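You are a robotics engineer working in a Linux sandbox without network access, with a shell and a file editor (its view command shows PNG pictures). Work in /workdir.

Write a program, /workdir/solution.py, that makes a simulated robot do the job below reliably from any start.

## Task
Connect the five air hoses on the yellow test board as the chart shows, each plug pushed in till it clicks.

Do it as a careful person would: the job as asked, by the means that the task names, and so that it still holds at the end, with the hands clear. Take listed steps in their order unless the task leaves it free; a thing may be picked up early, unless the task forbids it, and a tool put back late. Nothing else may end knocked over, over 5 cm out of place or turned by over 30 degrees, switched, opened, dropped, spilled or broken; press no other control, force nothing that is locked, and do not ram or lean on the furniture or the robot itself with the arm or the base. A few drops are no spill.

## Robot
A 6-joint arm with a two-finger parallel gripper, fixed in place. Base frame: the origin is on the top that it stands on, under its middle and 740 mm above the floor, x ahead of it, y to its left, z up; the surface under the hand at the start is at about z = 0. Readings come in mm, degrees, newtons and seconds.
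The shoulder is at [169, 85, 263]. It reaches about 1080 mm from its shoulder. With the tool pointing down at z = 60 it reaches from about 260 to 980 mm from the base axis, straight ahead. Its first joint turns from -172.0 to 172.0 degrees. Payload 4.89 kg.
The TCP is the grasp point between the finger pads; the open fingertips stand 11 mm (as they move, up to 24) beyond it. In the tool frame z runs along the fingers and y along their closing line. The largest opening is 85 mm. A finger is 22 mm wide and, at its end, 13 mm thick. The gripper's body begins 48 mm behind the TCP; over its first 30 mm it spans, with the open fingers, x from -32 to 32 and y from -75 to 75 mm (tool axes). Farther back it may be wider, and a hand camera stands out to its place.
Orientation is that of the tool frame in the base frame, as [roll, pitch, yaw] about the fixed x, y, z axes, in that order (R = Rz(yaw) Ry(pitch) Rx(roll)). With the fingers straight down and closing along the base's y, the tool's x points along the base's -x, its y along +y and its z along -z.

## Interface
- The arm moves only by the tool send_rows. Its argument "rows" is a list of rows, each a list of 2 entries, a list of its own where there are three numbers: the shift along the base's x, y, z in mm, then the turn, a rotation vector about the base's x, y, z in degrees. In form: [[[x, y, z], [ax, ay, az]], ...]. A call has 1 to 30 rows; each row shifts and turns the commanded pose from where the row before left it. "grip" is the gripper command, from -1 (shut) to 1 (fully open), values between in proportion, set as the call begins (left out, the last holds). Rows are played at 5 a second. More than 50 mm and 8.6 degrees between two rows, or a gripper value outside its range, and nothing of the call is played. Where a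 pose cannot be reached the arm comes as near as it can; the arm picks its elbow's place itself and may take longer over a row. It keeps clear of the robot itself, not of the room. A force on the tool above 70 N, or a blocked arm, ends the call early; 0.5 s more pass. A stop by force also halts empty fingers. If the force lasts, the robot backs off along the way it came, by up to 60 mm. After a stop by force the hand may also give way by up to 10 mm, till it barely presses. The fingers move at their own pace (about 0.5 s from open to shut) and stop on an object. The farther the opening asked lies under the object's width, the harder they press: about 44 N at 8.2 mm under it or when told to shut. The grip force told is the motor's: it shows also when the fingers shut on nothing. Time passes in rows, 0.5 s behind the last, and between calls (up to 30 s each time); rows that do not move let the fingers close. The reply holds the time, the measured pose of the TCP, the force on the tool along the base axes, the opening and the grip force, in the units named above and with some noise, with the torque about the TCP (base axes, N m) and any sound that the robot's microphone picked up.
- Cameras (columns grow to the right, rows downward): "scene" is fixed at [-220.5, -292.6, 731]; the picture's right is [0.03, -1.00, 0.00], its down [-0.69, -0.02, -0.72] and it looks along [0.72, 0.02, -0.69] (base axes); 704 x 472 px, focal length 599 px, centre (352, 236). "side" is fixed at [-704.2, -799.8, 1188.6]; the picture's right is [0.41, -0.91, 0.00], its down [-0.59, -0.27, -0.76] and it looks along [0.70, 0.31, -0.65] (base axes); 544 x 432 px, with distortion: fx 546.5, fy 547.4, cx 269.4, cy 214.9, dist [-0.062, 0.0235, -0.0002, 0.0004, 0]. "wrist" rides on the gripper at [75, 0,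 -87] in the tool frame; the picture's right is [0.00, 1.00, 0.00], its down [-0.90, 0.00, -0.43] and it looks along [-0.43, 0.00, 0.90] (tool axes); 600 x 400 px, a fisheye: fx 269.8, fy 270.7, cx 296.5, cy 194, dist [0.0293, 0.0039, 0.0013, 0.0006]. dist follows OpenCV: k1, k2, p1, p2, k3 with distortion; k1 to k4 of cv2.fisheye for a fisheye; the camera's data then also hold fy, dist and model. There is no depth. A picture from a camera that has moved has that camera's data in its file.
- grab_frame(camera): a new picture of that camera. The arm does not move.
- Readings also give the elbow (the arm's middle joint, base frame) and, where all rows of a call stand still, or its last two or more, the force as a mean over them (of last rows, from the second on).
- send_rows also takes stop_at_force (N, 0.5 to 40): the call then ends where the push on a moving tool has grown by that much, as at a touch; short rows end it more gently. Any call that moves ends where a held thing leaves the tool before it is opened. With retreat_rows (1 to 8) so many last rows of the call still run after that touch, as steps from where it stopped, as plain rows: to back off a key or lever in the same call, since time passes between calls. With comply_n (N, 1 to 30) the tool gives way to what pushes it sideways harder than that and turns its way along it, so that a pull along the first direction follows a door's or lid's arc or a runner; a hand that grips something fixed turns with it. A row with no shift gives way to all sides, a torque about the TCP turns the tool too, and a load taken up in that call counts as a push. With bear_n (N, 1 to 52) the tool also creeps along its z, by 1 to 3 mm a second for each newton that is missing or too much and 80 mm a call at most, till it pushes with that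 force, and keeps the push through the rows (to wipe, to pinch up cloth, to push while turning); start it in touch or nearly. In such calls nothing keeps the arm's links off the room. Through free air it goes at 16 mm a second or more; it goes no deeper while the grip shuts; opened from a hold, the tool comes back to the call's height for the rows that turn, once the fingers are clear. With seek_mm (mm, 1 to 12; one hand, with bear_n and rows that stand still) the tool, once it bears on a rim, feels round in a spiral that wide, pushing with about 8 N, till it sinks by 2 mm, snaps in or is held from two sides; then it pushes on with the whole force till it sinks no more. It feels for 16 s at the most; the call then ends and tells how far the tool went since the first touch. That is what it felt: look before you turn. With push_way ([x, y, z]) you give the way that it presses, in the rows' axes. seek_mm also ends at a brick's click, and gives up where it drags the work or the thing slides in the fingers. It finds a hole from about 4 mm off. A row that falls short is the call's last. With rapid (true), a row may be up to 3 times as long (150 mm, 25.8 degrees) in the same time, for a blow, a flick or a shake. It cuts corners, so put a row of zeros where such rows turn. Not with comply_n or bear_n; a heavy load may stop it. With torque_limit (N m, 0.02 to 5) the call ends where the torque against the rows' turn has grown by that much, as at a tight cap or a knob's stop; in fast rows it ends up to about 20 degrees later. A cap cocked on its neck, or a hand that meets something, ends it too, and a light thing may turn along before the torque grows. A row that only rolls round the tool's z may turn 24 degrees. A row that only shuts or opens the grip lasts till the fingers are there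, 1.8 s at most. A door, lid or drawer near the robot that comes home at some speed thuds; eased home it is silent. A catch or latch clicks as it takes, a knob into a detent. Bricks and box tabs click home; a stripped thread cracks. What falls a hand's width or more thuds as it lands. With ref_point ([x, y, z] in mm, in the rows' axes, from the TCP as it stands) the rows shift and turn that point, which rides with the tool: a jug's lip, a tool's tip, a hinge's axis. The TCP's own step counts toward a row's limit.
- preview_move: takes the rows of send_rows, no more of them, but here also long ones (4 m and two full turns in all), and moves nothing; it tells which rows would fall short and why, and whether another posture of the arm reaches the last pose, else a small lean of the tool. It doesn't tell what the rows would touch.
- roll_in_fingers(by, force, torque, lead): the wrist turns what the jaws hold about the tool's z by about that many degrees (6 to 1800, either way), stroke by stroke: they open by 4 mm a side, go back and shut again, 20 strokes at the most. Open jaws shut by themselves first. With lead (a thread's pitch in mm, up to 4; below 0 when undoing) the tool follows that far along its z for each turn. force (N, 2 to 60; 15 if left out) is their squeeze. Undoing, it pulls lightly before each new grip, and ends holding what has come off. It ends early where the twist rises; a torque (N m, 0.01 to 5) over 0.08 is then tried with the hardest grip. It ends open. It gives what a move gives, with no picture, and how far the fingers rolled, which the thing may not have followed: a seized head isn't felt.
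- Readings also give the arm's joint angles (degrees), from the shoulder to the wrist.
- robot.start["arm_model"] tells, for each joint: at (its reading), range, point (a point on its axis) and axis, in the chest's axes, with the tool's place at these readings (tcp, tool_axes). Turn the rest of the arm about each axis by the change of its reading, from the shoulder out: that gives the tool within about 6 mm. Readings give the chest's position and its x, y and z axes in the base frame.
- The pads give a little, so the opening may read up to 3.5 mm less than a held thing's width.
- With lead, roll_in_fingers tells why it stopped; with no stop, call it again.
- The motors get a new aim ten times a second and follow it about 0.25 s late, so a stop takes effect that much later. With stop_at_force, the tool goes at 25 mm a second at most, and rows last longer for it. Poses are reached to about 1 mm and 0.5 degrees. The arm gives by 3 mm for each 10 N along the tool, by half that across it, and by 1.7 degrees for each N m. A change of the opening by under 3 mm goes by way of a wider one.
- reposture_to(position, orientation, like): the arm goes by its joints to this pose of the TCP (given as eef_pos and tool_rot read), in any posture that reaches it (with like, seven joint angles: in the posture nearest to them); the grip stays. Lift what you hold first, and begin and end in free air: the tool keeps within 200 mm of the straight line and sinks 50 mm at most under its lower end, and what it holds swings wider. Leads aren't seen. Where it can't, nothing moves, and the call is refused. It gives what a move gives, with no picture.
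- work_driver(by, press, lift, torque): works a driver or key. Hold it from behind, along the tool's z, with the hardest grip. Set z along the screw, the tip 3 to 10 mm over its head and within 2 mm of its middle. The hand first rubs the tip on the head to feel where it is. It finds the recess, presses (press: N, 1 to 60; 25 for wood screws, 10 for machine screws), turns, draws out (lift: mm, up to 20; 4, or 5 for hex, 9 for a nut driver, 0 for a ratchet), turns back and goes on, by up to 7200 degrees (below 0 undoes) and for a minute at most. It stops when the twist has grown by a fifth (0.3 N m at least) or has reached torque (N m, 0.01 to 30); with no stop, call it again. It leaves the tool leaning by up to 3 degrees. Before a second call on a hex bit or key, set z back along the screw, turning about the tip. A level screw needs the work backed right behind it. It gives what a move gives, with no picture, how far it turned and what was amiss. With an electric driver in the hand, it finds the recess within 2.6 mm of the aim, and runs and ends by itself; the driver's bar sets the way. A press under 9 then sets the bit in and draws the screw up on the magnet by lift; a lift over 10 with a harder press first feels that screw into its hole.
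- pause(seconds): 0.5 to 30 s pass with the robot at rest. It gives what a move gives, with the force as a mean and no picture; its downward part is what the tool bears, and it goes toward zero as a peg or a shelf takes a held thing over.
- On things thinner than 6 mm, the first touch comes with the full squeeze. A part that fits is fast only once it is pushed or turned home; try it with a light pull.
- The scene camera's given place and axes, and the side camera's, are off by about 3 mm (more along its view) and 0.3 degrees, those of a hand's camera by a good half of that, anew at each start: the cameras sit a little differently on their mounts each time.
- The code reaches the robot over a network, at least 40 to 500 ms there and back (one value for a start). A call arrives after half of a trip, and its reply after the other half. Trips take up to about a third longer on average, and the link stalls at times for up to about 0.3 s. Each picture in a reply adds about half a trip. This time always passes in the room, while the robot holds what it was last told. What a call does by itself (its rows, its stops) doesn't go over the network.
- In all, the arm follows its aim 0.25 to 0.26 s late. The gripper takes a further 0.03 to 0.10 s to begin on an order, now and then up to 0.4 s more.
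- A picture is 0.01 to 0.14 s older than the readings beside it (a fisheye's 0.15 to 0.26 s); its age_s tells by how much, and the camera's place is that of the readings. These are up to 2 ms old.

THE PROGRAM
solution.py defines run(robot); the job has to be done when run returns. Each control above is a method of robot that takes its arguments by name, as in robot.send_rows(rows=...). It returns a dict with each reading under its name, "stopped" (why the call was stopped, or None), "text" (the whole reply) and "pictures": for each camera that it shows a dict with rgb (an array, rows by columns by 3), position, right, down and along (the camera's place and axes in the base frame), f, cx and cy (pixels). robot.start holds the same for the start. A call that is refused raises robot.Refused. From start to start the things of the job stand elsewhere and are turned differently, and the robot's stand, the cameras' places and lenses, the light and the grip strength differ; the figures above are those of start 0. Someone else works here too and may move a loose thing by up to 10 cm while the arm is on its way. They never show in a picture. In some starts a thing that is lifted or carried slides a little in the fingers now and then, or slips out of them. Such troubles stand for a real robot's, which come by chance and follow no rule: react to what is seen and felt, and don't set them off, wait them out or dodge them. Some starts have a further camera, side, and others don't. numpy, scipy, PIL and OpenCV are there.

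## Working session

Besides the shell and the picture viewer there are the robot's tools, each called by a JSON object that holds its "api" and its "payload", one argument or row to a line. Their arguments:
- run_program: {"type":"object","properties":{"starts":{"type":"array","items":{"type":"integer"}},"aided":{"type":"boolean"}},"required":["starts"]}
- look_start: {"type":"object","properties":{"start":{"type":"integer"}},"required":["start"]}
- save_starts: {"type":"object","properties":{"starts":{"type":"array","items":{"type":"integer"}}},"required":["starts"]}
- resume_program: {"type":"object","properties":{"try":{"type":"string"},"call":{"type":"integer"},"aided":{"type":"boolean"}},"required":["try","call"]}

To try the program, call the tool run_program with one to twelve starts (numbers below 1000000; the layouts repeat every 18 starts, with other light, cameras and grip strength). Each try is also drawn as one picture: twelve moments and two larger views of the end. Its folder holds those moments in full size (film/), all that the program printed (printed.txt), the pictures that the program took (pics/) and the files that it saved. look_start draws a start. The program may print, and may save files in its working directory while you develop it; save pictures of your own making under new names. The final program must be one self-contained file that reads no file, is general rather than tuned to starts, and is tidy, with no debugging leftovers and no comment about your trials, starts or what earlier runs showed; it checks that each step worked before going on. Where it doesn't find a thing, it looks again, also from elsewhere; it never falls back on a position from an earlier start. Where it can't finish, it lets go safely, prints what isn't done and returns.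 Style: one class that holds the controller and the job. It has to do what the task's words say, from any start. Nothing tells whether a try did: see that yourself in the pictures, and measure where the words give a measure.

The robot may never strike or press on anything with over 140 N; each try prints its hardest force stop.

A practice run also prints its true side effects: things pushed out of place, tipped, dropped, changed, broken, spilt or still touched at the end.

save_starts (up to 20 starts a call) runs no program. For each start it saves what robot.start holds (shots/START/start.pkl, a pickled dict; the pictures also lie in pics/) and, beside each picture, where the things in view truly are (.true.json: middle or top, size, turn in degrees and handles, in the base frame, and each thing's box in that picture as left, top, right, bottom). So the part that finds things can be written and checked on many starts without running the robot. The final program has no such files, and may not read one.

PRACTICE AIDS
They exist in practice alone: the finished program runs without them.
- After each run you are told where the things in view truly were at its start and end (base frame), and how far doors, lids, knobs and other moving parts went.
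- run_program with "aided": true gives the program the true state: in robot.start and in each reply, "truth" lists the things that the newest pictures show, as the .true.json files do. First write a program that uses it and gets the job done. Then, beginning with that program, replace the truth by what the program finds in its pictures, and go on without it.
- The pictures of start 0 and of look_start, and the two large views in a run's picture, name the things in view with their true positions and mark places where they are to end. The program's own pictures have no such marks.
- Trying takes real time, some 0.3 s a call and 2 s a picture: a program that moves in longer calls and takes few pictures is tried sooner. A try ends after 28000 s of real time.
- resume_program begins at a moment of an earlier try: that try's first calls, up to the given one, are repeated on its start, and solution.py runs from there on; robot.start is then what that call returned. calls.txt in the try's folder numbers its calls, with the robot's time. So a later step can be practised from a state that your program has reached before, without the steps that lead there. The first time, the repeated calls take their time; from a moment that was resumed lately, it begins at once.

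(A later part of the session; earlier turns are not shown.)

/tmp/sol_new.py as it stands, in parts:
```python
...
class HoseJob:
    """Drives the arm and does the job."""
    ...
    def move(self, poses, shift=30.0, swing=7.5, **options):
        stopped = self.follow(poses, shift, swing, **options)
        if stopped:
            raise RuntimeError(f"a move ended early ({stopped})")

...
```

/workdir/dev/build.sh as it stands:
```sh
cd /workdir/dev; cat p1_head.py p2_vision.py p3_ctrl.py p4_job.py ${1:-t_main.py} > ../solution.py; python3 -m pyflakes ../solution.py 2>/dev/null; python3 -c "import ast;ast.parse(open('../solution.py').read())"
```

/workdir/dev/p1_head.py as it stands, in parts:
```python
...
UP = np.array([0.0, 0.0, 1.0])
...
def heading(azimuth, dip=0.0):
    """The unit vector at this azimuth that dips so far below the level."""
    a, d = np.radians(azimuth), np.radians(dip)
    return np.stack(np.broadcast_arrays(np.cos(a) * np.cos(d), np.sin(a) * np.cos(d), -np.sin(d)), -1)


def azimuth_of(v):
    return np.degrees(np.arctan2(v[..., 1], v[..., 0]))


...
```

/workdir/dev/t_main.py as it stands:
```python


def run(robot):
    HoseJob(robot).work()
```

View /tmp/a.png

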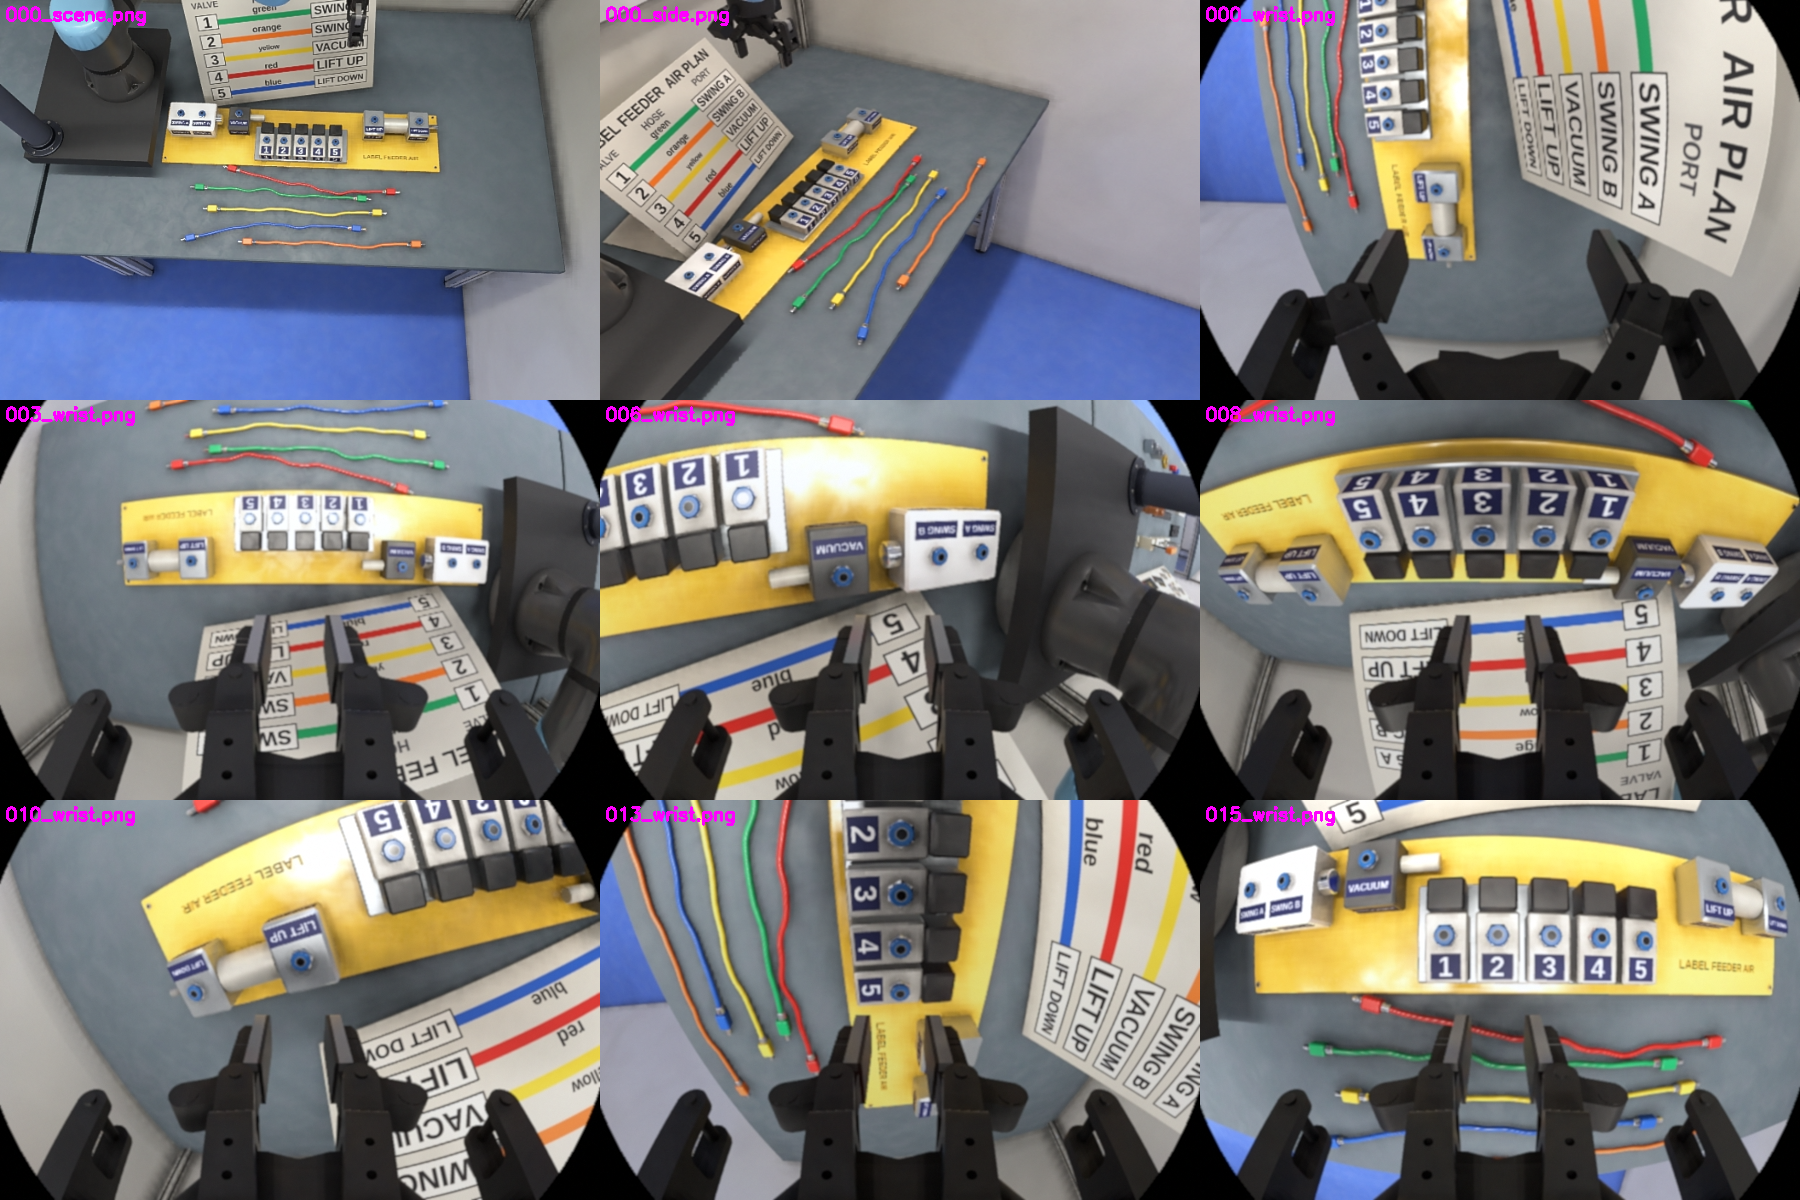

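```bash
cd /workdir/dev; cat > t_chart.py <<'E'


def run(robot):
    j = HoseJob(robot)
    def chart():
        r = robot.grab_frame(camera="scene")
        print(round(r["time_s"]), j.reading["eef_pos"], j.reading["joint angles"][0], [(t["centre"], t["yaw"]) for t in r["truth"] if "chart" in t["name"]])
    chart()
    p, r = j.pose
    j.move([(np.r_[p[:2], 450.0], r)]); chart()
    a0 = azimuth_of(p - j.arm.pivot)
    for a in list(np.arange(a0, -62, -8.0)) + [-40, -20, 0]:
        j.move([(j.arm.pivot * (1, 1, 0) + 450 * heading(a) + 450 * UP, r)], 20.0); chart()
E
sh build.sh t_chart.py
cat > o55.py <<'E'
import re,glob,numpy as np,sys
R=[]
for f in sorted(glob.glob(f'../runs/{sys.argv[1]}_*/log.txt')):
    if '025_start50' in f: continue
    L=open(f).read().split('\n'); second=False
    for i,l in enumerate(L):
        if ' landed ' in l or 'free end' in l: second=True
        if ' CHOSE ' in l or 'replug' in l: second=False
        m=re.match(r'\[(\d+)\] grasp ([\d.]+) ',l)
        if m and second:
            out='?'; nc=0
            for x in L[i+1:]:
                if 'no click' in x: nc+=1
                if 'MISHAP ' in x: out=x.split('Error(')[1][:45]; break
                if ' press ' in x and 'snap' in x: out='ok'; break
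            R.append((float(m[2]),out,nc,f[8:-8],m[1]))
for lo,hi in ((0,10),(10,20),(20,30),(30,40),(40,60),(60,999)):
    Q=[r for r in R if lo<=r[0]<hi]
    print(lo,hi,len(Q),'ok',sum(r[1]=='ok' for r in Q),'retries',sum(r[2]>0 and r[1]=='ok' for r in Q),[r[1:] for r in Q if r[1]!='ok'])
E
python3 o55.py "02[4-9]"
```

```text
0 10 96 ok 96 retries 2 []
10 20 50 ok 48 retries 0 [("'the fingers did not get the red plug')", 0, '024_start34', '141'), ("'the plug did not click into LIFT UP')", 4, '029_start103', '590')]
20 30 59 ok 55 retries 2 [("'the fingers did not get the red plug')", 0, '024_start34', '165'), ("'the yellow plug sits badly in the fingers')", 0, '025_start45', '474'), ("'the yellow plug sits badly in the fingers')", 0, '029_start92', '393'), ("'the orange plug sits badly in the fingers')", 0, '029_start95', '471')]
30 40 32 ok 32 retries 1 []
40 60 21 ok 17 retries 1 [("'the fingers did not get the red plug')", 0, '024_start34', '188'), ("'the green plug sits badly in the fingers')", 0, '025_start19', '401'), ("'the plug did not click into SWING B')", 4, '028_start63', '765'), ("'the green plug sits badly in the fingers')", 0, '029_start109', '295')]
60 999 3 ok 2 retries 0 [("'the fingers did not get the red plug')", 0, '024_start34', '211')]
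```

{"api": "run_program", "payload": {
  "starts": [91,19],
  "aided": true
}}

```text
start 91: the program crashed; ended at 0 s after 1 calls; force stops 0; side effects: none; picture: runs/030_start91/film.png
truly, at the start (base frame, mm): green air hose middle [436.0, -244.0, 4.0]; green hose plug middle [245.0, -237.0, 7.0], turned -179.0 degrees; green hose plug middle [627.0, -252.0, 7.0], turned 175.0 degrees; orange air hose middle [557.0, -361.0, 4.0]; orange hose plug middle [366.0, -364.0, 7.0], turned 175.0 degrees; orange hose plug middle [748.0, -355.0, 7.0], turned -178.0 degrees; yellow air hose middle [471.0, -287.0, 4.0]; yellow hose plug middle [280.0, -289.0, 7.0], turned 174.0 degrees; yellow hose plug middle [662.0, -285.0, 7.0], turned 176.0 degrees; red air hose middle [505.0, -222.0, 4.0]; red hose plug middle [317.0, -187.0, 7.0], turned 170.0 degrees; red hose plug middle [695.0, -232.0, 7.0], turned 176.0 degrees; blue air hose middle [424.0, -328.0, 4.0]; blue hose plug middle [237.0, -360.0, 7.0], turned -149.0 degrees; blue hose plug middle [615.0, -324.0, 7.0], turned 152.0 degrees; air plan chart middle [431.0, 107.0, 133.0], turned 10.0 degrees
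truly, at the end (base frame, mm): green air hose middle [436.0, -244.0, 4.0]; green hose plug middle [245.0, -237.0, 7.0], turned -179.0 degrees; green hose plug middle [627.0, -252.0, 7.0], turned 175.0 degrees; orange air hose middle [557.0, -361.0, 4.0]; orange hose plug middle [366.0, -364.0, 7.0], turned 175.0 degrees; orange hose plug middle [748.0, -355.0, 7.0], turned -178.0 degrees; yellow air hose middle [471.0, -287.0, 4.0]; yellow hose plug middle [280.0, -289.0, 7.0], turned 174.0 degrees; yellow hose plug middle [662.0, -285.0, 7.0], turned 176.0 degrees; red air hose middle [505.0, -222.0, 4.0]; red hose plug middle [317.0, -187.0, 7.0], turned 170.0 degrees; red hose plug middle [695.0, -232.0, 7.0], turned 176.0 degrees; blue air hose middle [424.0, -328.0, 4.0]; blue hose plug middle [237.0, -360.0, 7.0], turned -149.0 degrees; blue hose plug middle [615.0, -324.0, 7.0], turned 152.0 degrees; air plan chart middle [431.0, 107.0, 133.0], turned 10.0 degrees
Traceback (most recent call last):
  File "solution.py", line 1885, in run
    chart()
    ~~~~~^^
  File "solution.py", line 1884, in chart
    print(round(r["time_s"]), j.reading["eef_pos"], j.reading["joint angles"][0], [(t["centre"], t["yaw"]) for t in r["truth"] if "chart" in t["name"]])
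                ~^^^^^^^^^^
KeyError: 'time_s'

start 19: the program crashed; ended at 0 s after 1 calls; force stops 0; side effects: none; picture: runs/030_start19/film.png
truly, at the start (base frame, mm): green air hose middle [436.0, -244.0, 4.0]; green hose plug middle [245.0, -237.0, 7.0], turned -179.0 degrees; green hose plug middle [627.0, -252.0, 7.0], turned 175.0 degrees; orange air hose middle [557.0, -361.0, 4.0]; orange hose plug middle [366.0, -364.0, 7.0], turned 175.0 degrees; orange hose plug middle [748.0, -355.0, 7.0], turned -178.0 degrees; yellow air hose middle [471.0, -287.0, 4.0]; yellow hose plug middle [280.0, -289.0, 7.0], turned 174.0 degrees; yellow hose plug middle [662.0, -285.0, 7.0], turned 176.0 degrees; red air hose middle [505.0, -222.0, 4.0]; red hose plug middle [317.0, -187.0, 7.0], turned 170.0 degrees; red hose plug middle [695.0, -232.0, 7.0], turned 176.0 degrees; blue air hose middle [424.0, -328.0, 4.0]; blue hose plug middle [237.0, -360.0, 7.0], turned -149.0 degrees; blue hose plug middle [615.0, -324.0, 7.0], turned 152.0 degrees; air plan chart middle [431.0, 107.0, 133.0], turned 10.0 degrees
truly, at the end (base frame, mm): green air hose middle [436.0, -244.0, 4.0]; green hose plug middle [245.0, -237.0, 7.0], turned -179.0 degrees; green hose plug middle [627.0, -252.0, 7.0], turned 175.0 degrees; orange air hose middle [557.0, -361.0, 4.0]; orange hose plug middle [366.0, -364.0, 7.0], turned 175.0 degrees; orange hose plug middle [748.0, -355.0, 7.0], turned -178.0 degrees; yellow air hose middle [471.0, -287.0, 4.0]; yellow hose plug middle [280.0, -289.0, 7.0], turned 174.0 degrees; yellow hose plug middle [662.0, -285.0, 7.0], turned 176.0 degrees; red air hose middle [505.0, -222.0, 4.0]; red hose plug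 middle [317.0, -187.0, 7.0], turned 170.0 degrees; red hose plug middle [695.0, -232.0, 7.0], turned 176.0 degrees; blue air hose middle [424.0, -328.0, 4.0]; blue hose plug middle [237.0, -360.0, 7.0], turned -149.0 degrees; blue hose plug middle [615.0, -324.0, 7.0], turned 152.0 degrees; air plan chart middle [431.0, 107.0, 133.0], turned 10.0 degrees
Traceback (most recent call last):
  File "solution.py", line 1885, in run
    chart()
    ~~~~~^^
  File "solution.py", line 1884, in chart
    print(round(r["time_s"]), j.reading["eef_pos"], j.reading["joint angles"][0], [(t["centre"], t["yaw"]) for t in r["truth"] if "chart" in t["name"]])
                ~^^^^^^^^^^
KeyError: 'time_s'
```

```bash
cd /workdir/dev; sed -i 's/round(r\["time_s"\])/round(j.reading["time_s"])/' t_chart.py; sh build.sh t_chart.py
```

```text
(no output)
```

{"api": "run_program", "payload": {
  "starts": [91,19],
  "aided": true
}}

```text
start 91: the program ran to its end; ended at 23 s after 25 calls; force stops 0; side effects: none; picture: runs/031_start91/film.png
truly, at the start (base frame, mm): green air hose middle [436.0, -244.0, 4.0]; green hose plug middle [245.0, -237.0, 7.0], turned -179.0 degrees; green hose plug middle [627.0, -252.0, 7.0], turned 175.0 degrees; orange air hose middle [557.0, -361.0, 4.0]; orange hose plug middle [366.0, -364.0, 7.0], turned 175.0 degrees; orange hose plug middle [748.0, -355.0, 7.0], turned -178.0 degrees; yellow air hose middle [471.0, -287.0, 4.0]; yellow hose plug middle [280.0, -289.0, 7.0], turned 174.0 degrees; yellow hose plug middle [662.0, -285.0, 7.0], turned 176.0 degrees; red air hose middle [505.0, -222.0, 4.0]; red hose plug middle [317.0, -187.0, 7.0], turned 170.0 degrees; red hose plug middle [695.0, -232.0,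 7.0], turned 176.0 degrees; blue air hose middle [424.0, -328.0, 4.0]; blue hose plug middle [237.0, -360.0, 7.0], turned -149.0 degrees; blue hose plug middle [615.0, -324.0, 7.0], turned 152.0 degrees; air plan chart middle [431.0, 107.0, 133.0], turned 10.0 degrees
truly, at the end (base frame, mm): green air hose middle [436.0, -244.0, 4.0]; green hose plug middle [245.0, -237.0, 7.0], turned -179.0 degrees; green hose plug middle [627.0, -252.0, 7.0], turned 175.0 degrees; orange air hose middle [557.0, -361.0, 4.0]; orange hose plug middle [366.0, -364.0, 7.0], turned 175.0 degrees; orange hose plug middle [748.0, -355.0, 7.0], turned -178.0 degrees; yellow air hose middle [471.0, -287.0, 4.0]; yellow hose plug middle [280.0, -289.0, 7.0], turned 174.0 degrees; yellow hose plug middle [662.0, -285.0, 7.0], turned 176.0 degrees; red air hose middle [505.0, -222.0, 4.0]; red hose plug middle [317.0, -187.0, 7.0], turned 170.0 degrees; red hose plug middle [695.0, -232.0, 7.0], turned 176.0 degrees; blue air hose middle [424.0, -328.0, 4.0]; blue hose plug middle [237.0, -360.0, 7.0], turned -149.0 degrees; blue hose plug middle [615.0, -324.0, 7.0], turned 152.0 degrees; air plan chart middle [459.0, 103.0, 133.0], turned 10.0 degrees
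0 [573.1, 11.3, 292.6] -13.9 [([431.0, 107.0, 133.0], 10.0)]
2 [574.3, 12.9, 450.1] -13.7 [([431.0, 107.0, 133.0], 10.0)]
4 [510.3, 7.6, 450.3] -16.4 [([431.0, 107.0, 133.0], 10.0)]
6 [504.9, -53.0, 450.5] -24.2 [([431.0, 107.0, 133.0], 10.0)]
7 [495.3, -114.0, 448.1] -32.0 [([431.0, 107.0, 133.0], 10.0)]
9 [475.2, -173.0, 450.6] -40.0 []
11 [448.0, -231.8, 450.2] -48.1 []
12 [411.6, -281.4, 451.7] -56.0 []
14 [367.1, -326.9, 447.7] -64.2 []
16 [320.6, -367.9, 449.2] -72.0 []
18 [404.9, -287.8, 452.9] -57.2 []
20 [481.9, -155.0, 448.5] -37.5 [([459.0, 103.0, 133.0], 10.0)]
23 [509.9, -1.2, 450.0] -17.5 [([459.0, 103.0, 133.0], 10.0)]

start 19: the program ran to its end; ended at 33 s after 29 calls; force stops 0; side effects: none; picture: runs/031_start19/film.png
truly, at the start (base frame, mm): green air hose middle [436.0, -244.0, 4.0]; green hose plug middle [245.0, -237.0, 7.0], turned -179.0 degrees; green hose plug middle [627.0, -252.0, 7.0], turned 175.0 degrees; orange air hose middle [557.0, -361.0, 4.0]; orange hose plug middle [366.0, -364.0, 7.0], turned 175.0 degrees; orange hose plug middle [748.0, -355.0, 7.0], turned -178.0 degrees; yellow air hose middle [471.0, -287.0, 4.0]; yellow hose plug middle [280.0, -289.0, 7.0], turned 174.0 degrees; yellow hose plug middle [662.0, -285.0, 7.0], turned 176.0 degrees; red air hose middle [505.0, -222.0, 4.0]; red hose plug middle [317.0, -187.0, 7.0], turned 170.0 degrees; red hose plug middle [695.0, -232.0, 7.0], turned 176.0 degrees; blue air hose middle [424.0, -328.0, 4.0]; blue hose plug middle [237.0, -360.0, 7.0], turned -149.0 degrees; blue hose plug middle [615.0, -324.0, 7.0], turned 152.0 degrees; air plan chart middle [431.0, 107.0, 133.0], turned 10.0 degrees
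truly, at the end (base frame, mm): green air hose middle [436.0, -244.0, 4.0]; green hose plug middle [245.0, -237.0, 7.0], turned -179.0 degrees; green hose plug middle [627.0, -252.0, 7.0], turned 175.0 degrees; orange air hose middle [557.0, -361.0, 4.0]; orange hose plug middle [366.0, -364.0, 7.0], turned 175.0 degrees; orange hose plug middle [748.0, -355.0, 7.0], turned -178.0 degrees; yellow air hose middle [471.0, -287.0, 4.0]; yellow hose plug middle [280.0, -289.0, 7.0], turned 174.0 degrees; yellow hose plug middle [662.0, -285.0, 7.0], turned 176.0 degrees; red air hose middle [505.0, -222.0, 4.0]; red hose plug middle [317.0, -187.0, 7.0], turned 170.0 degrees; red hose plug middle [695.0, -232.0, 7.0], turned 176.0 degrees; blue air hose middle [424.0, -328.0, 4.0]; blue hose plug middle [237.0, -360.0, 7.0], turned -149.0 degrees; blue hose plug middle [615.0, -324.0, 7.0], turned 152.0 degrees; air plan chart middle [459.0, 104.0, 133.0], turned 10.0 degrees
0 [621.5, 141.6, 352.9] 0.8 [([431.0, 107.0, 133.0], 10.0)]
2 [619.4, 141.7, 450.0] 0.8 [([431.0, 107.0, 133.0], 10.0)]
5 [497.6, 108.4, 450.8] -3.4 [([431.0, 107.0, 133.0], 10.0)]
7 [507.4, 48.7, 448.8] -11.1 [([431.0, 107.0, 133.0], 10.0)]
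9 [511.3, -13.4, 451.0] -19.0 [([431.0, 107.0, 133.0], 10.0)]
11 [502.1, -76.7, 448.9] -27.3 [([431.0, 107.0, 133.0], 10.0)]
13 [488.8, -138.1, 450.6] -35.2 [([435.0, 106.0, 133.0], 10.0)]
16 [465.7, -195.8, 450.4] -43.1 []
18 [432.9, -250.6, 450.3] -51.3 []
20 [396.0, -299.8, 450.4] -59.1 []
22 [349.0, -344.9, 449.3] -67.4 []
24 [299.4, -379.9, 450.7] -75.2 []
27 [403.4, -290.0, 449.9] -57.6 []
30 [483.1, -153.9, 448.8] -37.3 [([459.0, 104.0, 133.0], 10.0)]
33 [511.7, -0.2, 450.7] -17.3 [([459.0, 104.0, 133.0], 10.0)]
```

```bash
cd /workdir/dev; ls; cat build.sh; wc -l p1_head.py p2_vision.py p3_ctrl.py p4_job.py t_main.py; sh build.sh; wc -l ../solution.py
```

```text
ba.py
base.py
build.sh
cam.py
drift.py
e1.py
e2.py
e3.py
e4.py
ev.sh
fake.py
fakeall.sh
mont.py
o1.py
o10.py
o11.py
o12.py
o13.py
o14.py
o15.py
o16.py
o17.py
o18.py
o19.py
o2.py
o20.py
o21.py
o22.py
o23.py
o24.py
o25.py
o26.py
o27.py
o28.py
o29.py
o3.py
o30.py
o31.py
o32.py
o33.py
o34.py
o35.py
o36.py
o37.py
o38.py
o39.py
o4.py
o40.py
o41.py
o42.py
o43.py
o44.py
o45.py
o46.py
o47.py
o48.py
o49.py
o5.py
o50.py
o51.py
o52.py
o53.py
o54.py
o55.py
o6.py
o7.py
o8.py
o9.py
old_p1_d.py
old_p1_e.py
old_p1_head_f.py
old_p1_head_g.py
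old_p1_head_h.py
old_p2_d.py
old_p2_e.py
old_p2_vision_f.py
old_p2_vision_g.py
old_p2_vision_h.py
old_p3_ctrl_f.py
old_p3_ctrl_g.py
old_p3_ctrl_h.py
old_p3_e.py
old_p4_a.py
old_p4_b.py
old_p4_c.py
old_p4_d.py
old_p4_e.py
old_p4_job_f.py
old_p4_job_g.py
old_p4_job_h.py
old_p4_job_i.py
p1_head.py
p2_vision.py
p3_ctrl.py
p4_job.py
pushes.sh
sub.py
t_chart.py
t_exp.py
t_main.py
t_survey.py
tri.py
viz.py
cd /workdir/dev; cat p1_head.py p2_vision.py p3_ctrl.py p4_job.py ${1:-t_main.py} > ../solution.py; python3 -m pyflakes ../solution.py 2>/dev/null; python3 -c "import ast;ast.parse(open('../solution.py').read())"
   369 p1_head.py
   304 p2_vision.py
   331 p3_ctrl.py
   873 p4_job.py
     4 t_main.py
  1881 total
1881 ../solution.py
```

```bash
cd /workdir/dev; cat p1_head.py
```

```text
"""Connect the five air hoses on the yellow test board as the air plan chart shows.

Lengths are in mm, angles in degrees. Once the board is found, all places are in its frame: the origin lies
on the table under valve 3, x runs toward the lift cylinder, y toward the chart and z up.
"""
from contextlib import contextmanager
from functools import cache
from itertools import combinations, product
from types import SimpleNamespace

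import cv2
import numpy as np
from scipy.ndimage import gaussian_filter1d, median_filter, minimum_filter1d
from scipy.optimize import least_squares
from scipy.spatial.distance import cdist
from scipy.spatial.transform import Rotation

UP = np.array([0.0, 0.0, 1.0])
MOST_STEPS, MOST_SETBACKS = 80, 20

# The chart: which hose joins which valve to which port.
PLAN = {
    "yellow": ("valve 3", "VACUUM"),
    "green": ("valve 1", "SWING A"),
    "orange": ("valve 2", "SWING B"),
    "red": ("valve 4", "LIFT UP"),
    "blue": ("valve 5", "LIFT DOWN"),
}
# A connected hose is in the hand's way at the sockets of these others, so they come first.
COMES_AFTER = {"yellow": (), "green": ("yellow",), "orange": ("yellow", "green"), "red": (), "blue": ("red",)}
HUES = {"red": (-16, 11), "orange": (12, 30), "yellow": (33, 72), "green": (100, 170), "blue": (204, 230)}

# The board: the mouths of its sockets, and its solid parts as lowest and highest corners.
SOCKETS = {name: np.array(place, float) for name, place in {
    "valve 1": (-80, 0, 52), "valve 2": (-40, 0, 52), "valve 3": (0, 0, 52), "valve 4": (40, 0, 52),
    "valve 5": (80, 0, 52), "SWING A": (-285, 59, 58), "SWING B": (-235, 59, 58), "VACUUM": (-150, 69, 48),
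    "LIFT UP": (170, 59, 58), "LIFT DOWN": (275, 59, 58)}.items()}
BOARD_PARTS = np.array([
    [(-330, -47, 0), (330, 103, 6)], [(-110, -41, 0), (110, 49, 14)], [(-96, -38, 0), (96, 48, 44)],
    [(-310, 22, 0), (-210, 88, 50)], [(-210, 45, 0), (-190, 65, 38)], [(-174, 31, 0), (-126, 91, 40)],
    [(-126, 60, 0), (-88, 78, 32)], [(146, 24, 0), (299, 88, 50)], [(299, 50, 0), (330, 62, 34)]], float)
# The robot's own plate and the mast on it, in the base frame.
ROBOT_PLATE = np.array([(-120, -208, 0), (153, 140, 101)], float)
ROBOT_MAST, MAST_RADIUS = np.array([-80.0, -168.0]), 40.0

# A plug, along its axis from the middle of its square body toward the tip.
BODY_HALF = np.array([10.0, 7.0, 7.0])
TIP, TAIL = 23.0, -20.0
# How high over its socket's mouth a seated plug has the middle of its body, and that of its metal collar.
SEATED, COLLAR = 11.0, 26.7
# The tip's end, and how far from a socket's axis it is when it touches the socket's outside.
TIP_LEVER, TOUCH_GAP = 21.0, 10.8
HOSE_RADIUS, HOSE_LENGTH = 3.2, 340.0
# The free end of a hose hangs so far behind a plug that dips so much, and rests so far from a seated plug.
HANG_REACH, HANG_DIP, LANDING_REACH = 160.0, 48.0, 265.0
# Seen from that plug it lies on one of these bearings, and drifts by one of these parts of the plug's turn.
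BEARINGS, DRIFTS = np.arange(153.0, 394.0, 6.0), np.array([0.1, 0.3, 0.5, 0.7])
# To lay a hose down, its plug follows this path (reach, height, dip), which keeps the free end trailing.
TRAIL = 60.0
TRAILING_PATH = ((220, 255, 38), (305, 195, 28), (370, 130, 18), (410, 70, 9), (430, 16, 0))

# The hand: the reach of the fingertips, the opening for a pick, and balls (x, y, z, radius) round its body.
FINGER_REACH, FINGER_HALF_WIDTH, FINGER_THICK = 24.3, 11.0, 13.0
PICK_OPENING, BACK_OFF, TOOL_GIVE = 26.0, 55.0, 0.2
SLANTS, PINCH_SLANTS = (42.0, 49.0, 35.0, 56.0), (80.0, 90.0, 68.0)
HAND_BALLS = np.array([
    (0, 27, -28, 17), (0, -27, -28, 17), (0, 61, -42, 16), (0, -61, -42, 16), (0, 58, -68, 18), (0, -58, -68, 18),
    (0, 25, -65, 24), (0, -25, -65, 24), (0, 0, -75, 32), (0, 0, -105, 39), (0, 0, -135, 40), (0, 0, -165, 41),
    (0, 0, -200, 45), (0, 0, -242, 52), (0, 0, -270, 48), (85, 0, -100, 20), (55, 0, -114, 10),
    (-40, 0, -100, 25)], float)


def unit(v):
    return v / np.maximum(np.linalg.norm(v, axis=-1, keepdims=True), 1e-9)


def heading(azimuth, dip=0.0):
    """The unit vector at this azimuth that dips so far below the level."""
    a, d = np.radians(azimuth), np.radians(dip)
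    return np.stack(np.broadcast_arrays(np.cos(a) * np.cos(d), np.sin(a) * np.cos(d), -np.sin(d)), -1)


def azimuth_of(v):
    return np.degrees(np.arctan2(v[..., 1], v[..., 0]))


def dip_of(v):
    return np.degrees(np.arctan2(-v[2], np.hypot(v[0], v[1])))


def wrap(angle):
    return (angle + 180.0) % 360.0 - 180.0


def turn(axis, angle):
    return Rotation.from_rotvec(np.asarray(axis, float) * angle, degrees=True).as_matrix()


def tool_axes(azimuth, tilt):
    """Tool axes as columns: the camera on the side of the azimuth, the fingers swung toward it by the tilt."""
    x, z = heading(azimuth, -tilt), heading(azimuth, 90.0 - tilt)
    return np.stack([x, np.cross(z, x), z], -1)


def box_distance(points, box):
    """Signed distance of points from an upright box."""
    beyond = np.maximum(box[0] - points, points - box[1])
    return np.linalg.norm(np.maximum(beyond, 0), axis=-1) + np.minimum(beyond.max(-1), 0)


def ramp(value, low, high):
    return np.clip((value - low) / (high - low), 0, 1)


def spread(*options):
    """All combinations of some options, one array for each."""
    return np.array(list(product(*options)), float).T


def finger_lead(slant, lift):
    """How far past a plug's middle slanting fingers may end, so that they won't meet the rim of its socket."""
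    return np.minimum(7.5 - (2.7 - lift) * np.tan(np.radians(np.minimum(slant, max(SLANTS)))), 5)


def usual_hold(slant):
    """How a plug sits in fingers that slant so much against it."""
    axis, back = heading(0, slant - 90), heading(0, slant)
    return SimpleNamespace(place=FINGER_REACH * UP - finger_lead(slant, -2) * axis + 2 * back, slant=slant)


def corrected_hold(hold, offset, lean):
    """The hold of an upright plug whose tip stands farther toward the hand, and which leans so much that way."""
    shift = (offset - TIP_LEVER * np.sin(np.radians(lean))) * tool_axes(0, -hold.slant)[0]
    return SimpleNamespace(**{**vars(hold), "place": hold.place + shift, "slant": hold.slant + lean})


def held_pose(hold, centre, azimuth, dip):
    """The tool pose that has a held plug at this place, dipping so far, the camera toward the azimuth."""
    rotation = tool_axes(azimuth, 90 - hold.slant - dip)
    return centre - rotation @ hold.place, rotation


def socket_pose(hold, socket, azimuth, depth):
    """The tool pose that has a held plug upright, its tip so deep in a socket."""
    return held_pose(hold, SOCKETS[socket] + (TIP - depth) * UP, azimuth, 90.0)


def hanging_place(spot, facing, height):
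    """Where to hold a plug so that the other end of its hose hangs over a spot."""
    return spot * (1, 1, 0) + HANG_REACH * heading(facing) + np.multiply.outer(height, UP)


def landing_spot(socket, bearing):
    return SOCKETS[socket] * (1, 1, 0) + LANDING_REACH * heading(bearing)


def bearing_of(socket, place):
    return wrap(azimuth_of(place - SOCKETS[socket]) - 270) + 270


def drifted(socket, bearing, turns):
    """The bearings to which a free plug may slide as the other is turned over a socket, till the board stops it."""
    angle = np.degrees(np.arcsin((SOCKETS[socket][1] - BOARD_PARTS[0, 0, 1] + 10) / LANDING_REACH))
    stops = np.array([180 + angle, 360 - angle])
    at_board = np.abs(landing_spot(socket, stops)[:, 0]) < BOARD_PARTS[0, 1, 0]
    return np.clip(bearing + np.multiply.outer(turns, DRIFTS), *np.where(at_board, stops, (175, 365)))


def crowding(azimuth, trailing):
    """The cost of having the hand on the side to which the held hose trails."""
    return np.maximum(85 - np.abs(wrap(azimuth - trailing)), 0) ** 2 / 200


def turning_cost(angle):
    """The cost of turning a plug so far that it drags the free end of its hose along."""
    return np.maximum(np.abs(angle) - 60, 0) ** 2 / 300


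def hose_bow(socket, plug, axis):
    """Points along a hose that rises from a socket and bows over to a plug with this middle and axis."""
    start, end = SOCKETS[socket] + (SEATED - TAIL) * UP, plug + TAIL * axis
    t = np.linspace(0, 1, 24)[:, None]
    for handle in range(40, 260, 5):
        curve = ((1 - t) ** 3 * start + 3 * t * (1 - t) ** 2 * (start + handle * UP)
                 + 3 * t * t * (1 - t) * (end - handle * axis) + t ** 3 * end)
        if np.linalg.norm(np.diff(curve, axis=0), axis=1).sum() >= HOSE_LENGTH:
            break
    return curve


def hose_curtain(bow):
    """Points in and under a bow, where the hand could hook it, and how far the hose may stray from each."""
    top = bow[1::2]
    points = np.concatenate([top - drop * UP for drop in (0, 35, 70)])
    stray = np.tile(0.15 * np.maximum(top[:, 2] - 90, 0), 3)
    wanted = (points[:, 2] > 85) | (np.arange(len(points)) < len(top))
    return points[wanted], stray[wanted]


def finger_points(opening, step=8.0):
    """Points in the outer ends of both fingers, in the tool frame."""
    def span(start, end):
        return np.linspace(start, end, 1 + int(np.ceil(abs(end - start) / step)))

    return np.array([(x, side * y, z) for side in (-1, 1) for y in span(opening / 2, opening / 2 + FINGER_THICK)
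                     for x in span(-FINGER_HALF_WIDTH, FINGER_HALF_WIDTH) for z in span(FINGER_REACH, 1.0)])


def balanced(rgb, balance):
    """Take a colour cast out of a picture; overexposed values have none."""
    return np.ascontiguousarray(rgb * (balance - (balance - 1) * ramp(rgb, 0.7, 1)), np.float32)


def make_view(picture, balance=1.0):
    """A picture, with its colours balanced, and its camera in the base frame."""
    u, _, v = np.linalg.svd(np.array([picture["right"], picture["down"], picture["along"]], float))
    return SimpleNamespace(
        rgb=balanced(picture["rgb"] / 255, balance),
        position=np.array(picture["position"], float), axes=u @ v,
        focal=np.array([picture["f"], picture.get("fy", picture["f"])], float),
        centre=np.array([picture["cx"], picture["cy"]], float), fisheye=picture.get("model") == "fisheye",
        dist=np.array(picture.get("dist", [0.0] * 5), float), colours={},
        free=np.ones(picture["rgb"].shape[:2], np.float32))


def placed_view(view, origin, axes, mount):
    """The view in another frame, with the camera's mounting error (shift and turn) taken out."""
    position = view.position + mount[:3] @ view.axes
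    return SimpleNamespace(**{**vars(view), "position": (position - origin) @ axes,
                              "axes": turn(mount[3:], 1.0) @ view.axes @ axes})


def project(view, points):
    q = (np.asarray(points, float) - view.position) @ view.axes.T
    k = view.dist
    if view.fisheye:
        r = np.maximum(np.hypot(q[..., 0], q[..., 1]), 1e-9)
        angle = np.arctan2(r, q[..., 2])
        s = angle * angle
        gain = angle * (1 + s * (k[0] + s * (k[1] + s * (k[2] + s * k[3])))) / r
    else:
        depth = np.maximum(q[..., 2], 1e-3)
        s = np.minimum((q[..., 0] ** 2 + q[..., 1] ** 2) / depth ** 2, 1.0)
        gain = (1 + s * (k[0] + s * (k[1] + s * k[4]))) / depth
    return q[..., :2] * gain[..., None] * view.focal + view.centre


def sight_line(view, points):
    return unit(np.asarray(points, float) - view.position)


def sample(view, image, points):
    """The values of an image of this view where the points appear; 0 outside it."""
    uv = np.clip(project(view, points), -9999, 9999).astype(np.float32)
    flat = uv.reshape(-1, 2)
    grid = np.concatenate([flat, np.zeros((-len(flat) % 1024, 2), np.float32)]).reshape(-1, 1024, 2)
    values = cv2.remap(image, grid, None, cv2.INTER_LINEAR)
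    return values.reshape(-1, *image.shape[2:])[:len(flat)].reshape(uv.shape[:-1] + image.shape[2:])


def level_grid(x_range, y_range, z, step):
    x, y = np.meshgrid(np.arange(*x_range, step), np.arange(*y_range, step))
    return np.stack([x, y, np.full(x.shape, float(z))], -1)


def hue_map(view, hues, pale=0.25, full=0.45):
    """For each pixel, from 0 to 1, how clearly it has a hue in this range. Glare makes warm hues yellower."""
    if "hsv" not in view.colours:
        hue, saturation, value = cv2.split(cv2.cvtColor(view.rgb, cv2.COLOR_RGB2HSV))
        glare = np.maximum(view.rgb.min(2) - 0.25, 0) * ramp(value, 0.75, 0.97)
        view.colours["hsv"] = hue - 40 * glare * (hue < 90), saturation, value
    hue, saturation, value = view.colours["hsv"]
    inside = (hues[1] - hues[0]) / 2 - np.abs(wrap(hue - (hues[0] + hues[1]) / 2))
    return (ramp(inside, -2, 2) * ramp(saturation, pale, full) * ramp(value, 0.08, 0.2)).astype(np.float32)


def spot_kernel(core, ring, step):
    """A filter that gives the mean over a disc less the mean over a ring round it."""
    half = int(np.ceil(ring[1] / step))
    r = np.hypot(*np.meshgrid(*[np.arange(-half, half + 1) * step] * 2))
    disc, band = ramp(core - r, -step, step), ramp(np.minimum(r - ring[0], ring[1] - r), -step, step)
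    return (disc / disc.sum() - band / band.sum()).astype(np.float32)


def find_yellow_board(views, ruled_out):
    """The rough middle and direction (either way round) of the board, and how well it showed."""
    step = 10.0
    grid = level_grid((-1300, 1300), (-1300, 1300), 5, step)
    possible = np.hypot(grid[..., 0], grid[..., 1]) < 880
    for place in ruled_out:
        possible &= np.linalg.norm(grid - place, axis=-1) > 150
    yellow = sum(sample(view, cv2.blur(hue_map(view, (32, 64)) * view.free, (3, 3)), grid) for view in views)
    x, y = np.meshgrid(*[np.arange(-40, 41) * step] * 2)
    half = (BOARD_PARTS[0, 1] - BOARD_PARTS[0, 0]) / 2
    best = (0.0, None, None)
    for yaw in range(0, 180, 3):
        c, s, _ = heading(yaw)
        out = np.maximum(np.abs(x * c + y * s) - half[0], np.abs(y * c - x * s) - half[1])
        kernel = ((out < 0) * 1.0 - (out >= 0) * (out < 40) * 0.5) / (out < 0).sum()
        score = cv2.filter2D(yellow, -1, kernel.astype(np.float32)) * possible
        peak = np.unravel_index(score.argmax(), score.shape)
        if score[peak] > best[0]:
            best = (float(score[peak]), grid[peak] * (1, 1, 0), float(yaw))
    return best


def match_board(view, middle, yaw):
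    """Slide the board's plate and blocks over the yellow in a view from above: score (up to 1), origin and yaw."""
    step, reach, half = 3.0, 40, 170
    points = level_grid((-356, 357), (-72, 129), BOARD_PARTS[0, 1, 2], 8.0).reshape(-1, 3)
    for low, high in BOARD_PARTS[1:]:
        points[((points > low) & (points < high))[:, :2].all(1), 2] = high[2]
    bare = box_distance(points - UP, BOARD_PARTS[0]) < 0
    weights = np.where(bare, 1 / bare.sum(), -1 / (~bare).sum())
    yellow, span = cv2.blur(hue_map(view, (32, 64), 0.15, 0.3), (3, 3)), (-half * step, half * step)
    levels = {z: sample(view, yellow, level_grid(span, span, z, step) + middle) for z in set(points[:, 2])}
    best = (0.0, middle, yaw)
    for guess in np.add.outer([yaw, yaw + 180], np.arange(-10, 10.1, 1.0)).ravel():
        cells = np.round(points @ turn(UP, guess).T / step).astype(int) + half
        total = sum(weight * levels[z][row - reach:row + reach + 1, column - reach:column + reach + 1]
                    for (column, row, _), z, weight in zip(cells, points[:, 2], weights))
        row, column = np.unravel_index(total.argmax(), total.shape)
        if total[row, column] > best[0]:
            best = (float(total[row, column]), middle + np.array([column - reach, row - reach, 0]) * step, guess)
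    return best


def find_bore(view, mouth, radius):
    """The pixel of the dark bore in the blue ring of a socket that lies within a radius of this place, or None."""
    step = 0.25
    grid = level_grid((-radius - 6.5, radius + 6.6), (-radius - 6.5, radius + 6.6), 0, step)
    if sample(view, view.free, mouth + grid[::16, ::16]).min() < 0.5:
        return None
    rgb = sample(view, view.rgb, mouth + grid)
    blueness = (rgb[..., 2] - rgb[..., 0]) / (rgb[..., 2] + rgb[..., 0] + 0.08)
    score = cv2.filter2D(blueness, -1, -spot_kernel(3.2, (4.3, 6.0), step))
    score[np.hypot(grid[..., 0], grid[..., 1]) > radius] = 0
    if score.max() < 0.1:
        return None
    weight = np.maximum(score - 0.85 * score.max(), 0)
    return project(view, mouth + (grid * weight[..., None]).sum((0, 1)) / weight.sum())


def fit_sockets(views, origin, yaw):
    """Fix the board and the hand camera's mounting by the bores: origin, yaw, mounting and the misses in pixels."""
    def placed(view, v):
        return placed_view(view, v[:3], turn(UP, v[3]), v[4:])

    def misses(v):
        return np.reshape([project(placed(view, v), mouth) - pixel for view, mouth, pixel in marks], (-1, 2))

    def misfit(v):
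        return np.r_[misses(v).ravel() / 0.3, v[2] / 0.5, v[4:7] / (2.0, 2.0, 3.0), v[7:] / 0.2]

    fit = np.r_[origin, yaw, np.zeros(6)]
    for radius, tolerance in ((11.0, 8.0), (8.0, 4.0), (5.0, 2.0), (4.0, 2.0)):
        marks = [(view, mouth, find_bore(placed(view, fit), mouth, radius)) for view in views
                 for mouth in SOCKETS.values() if np.linalg.norm(placed(view, fit).position - mouth) < 300]
        marks = [mark for mark in marks if mark[2] is not None]
        fit = least_squares(misfit, fit, loss="cauchy", f_scale=tolerance, ftol=1e-5).x
    return fit[:3], fit[3], fit[4:], np.linalg.norm(misses(fit), axis=1)


def free_pixels(view, opening):
    """1 where the hand camera sees past the hand and its lens's rim."""
    rows, columns = np.indices(view.rgb.shape[:2])
    right, down = (columns - view.centre[0]) / view.focal[0], (rows - view.centre[1]) / view.focal[1]
    hand = (down > 0.33) | ((down > 0.06) & (np.abs(right) < 0.11 + 0.0042 * opening + 0.55 * (down - 0.06)))
    return ((np.hypot(right, down) < 1.08) & ~hand).astype(np.float32)
```

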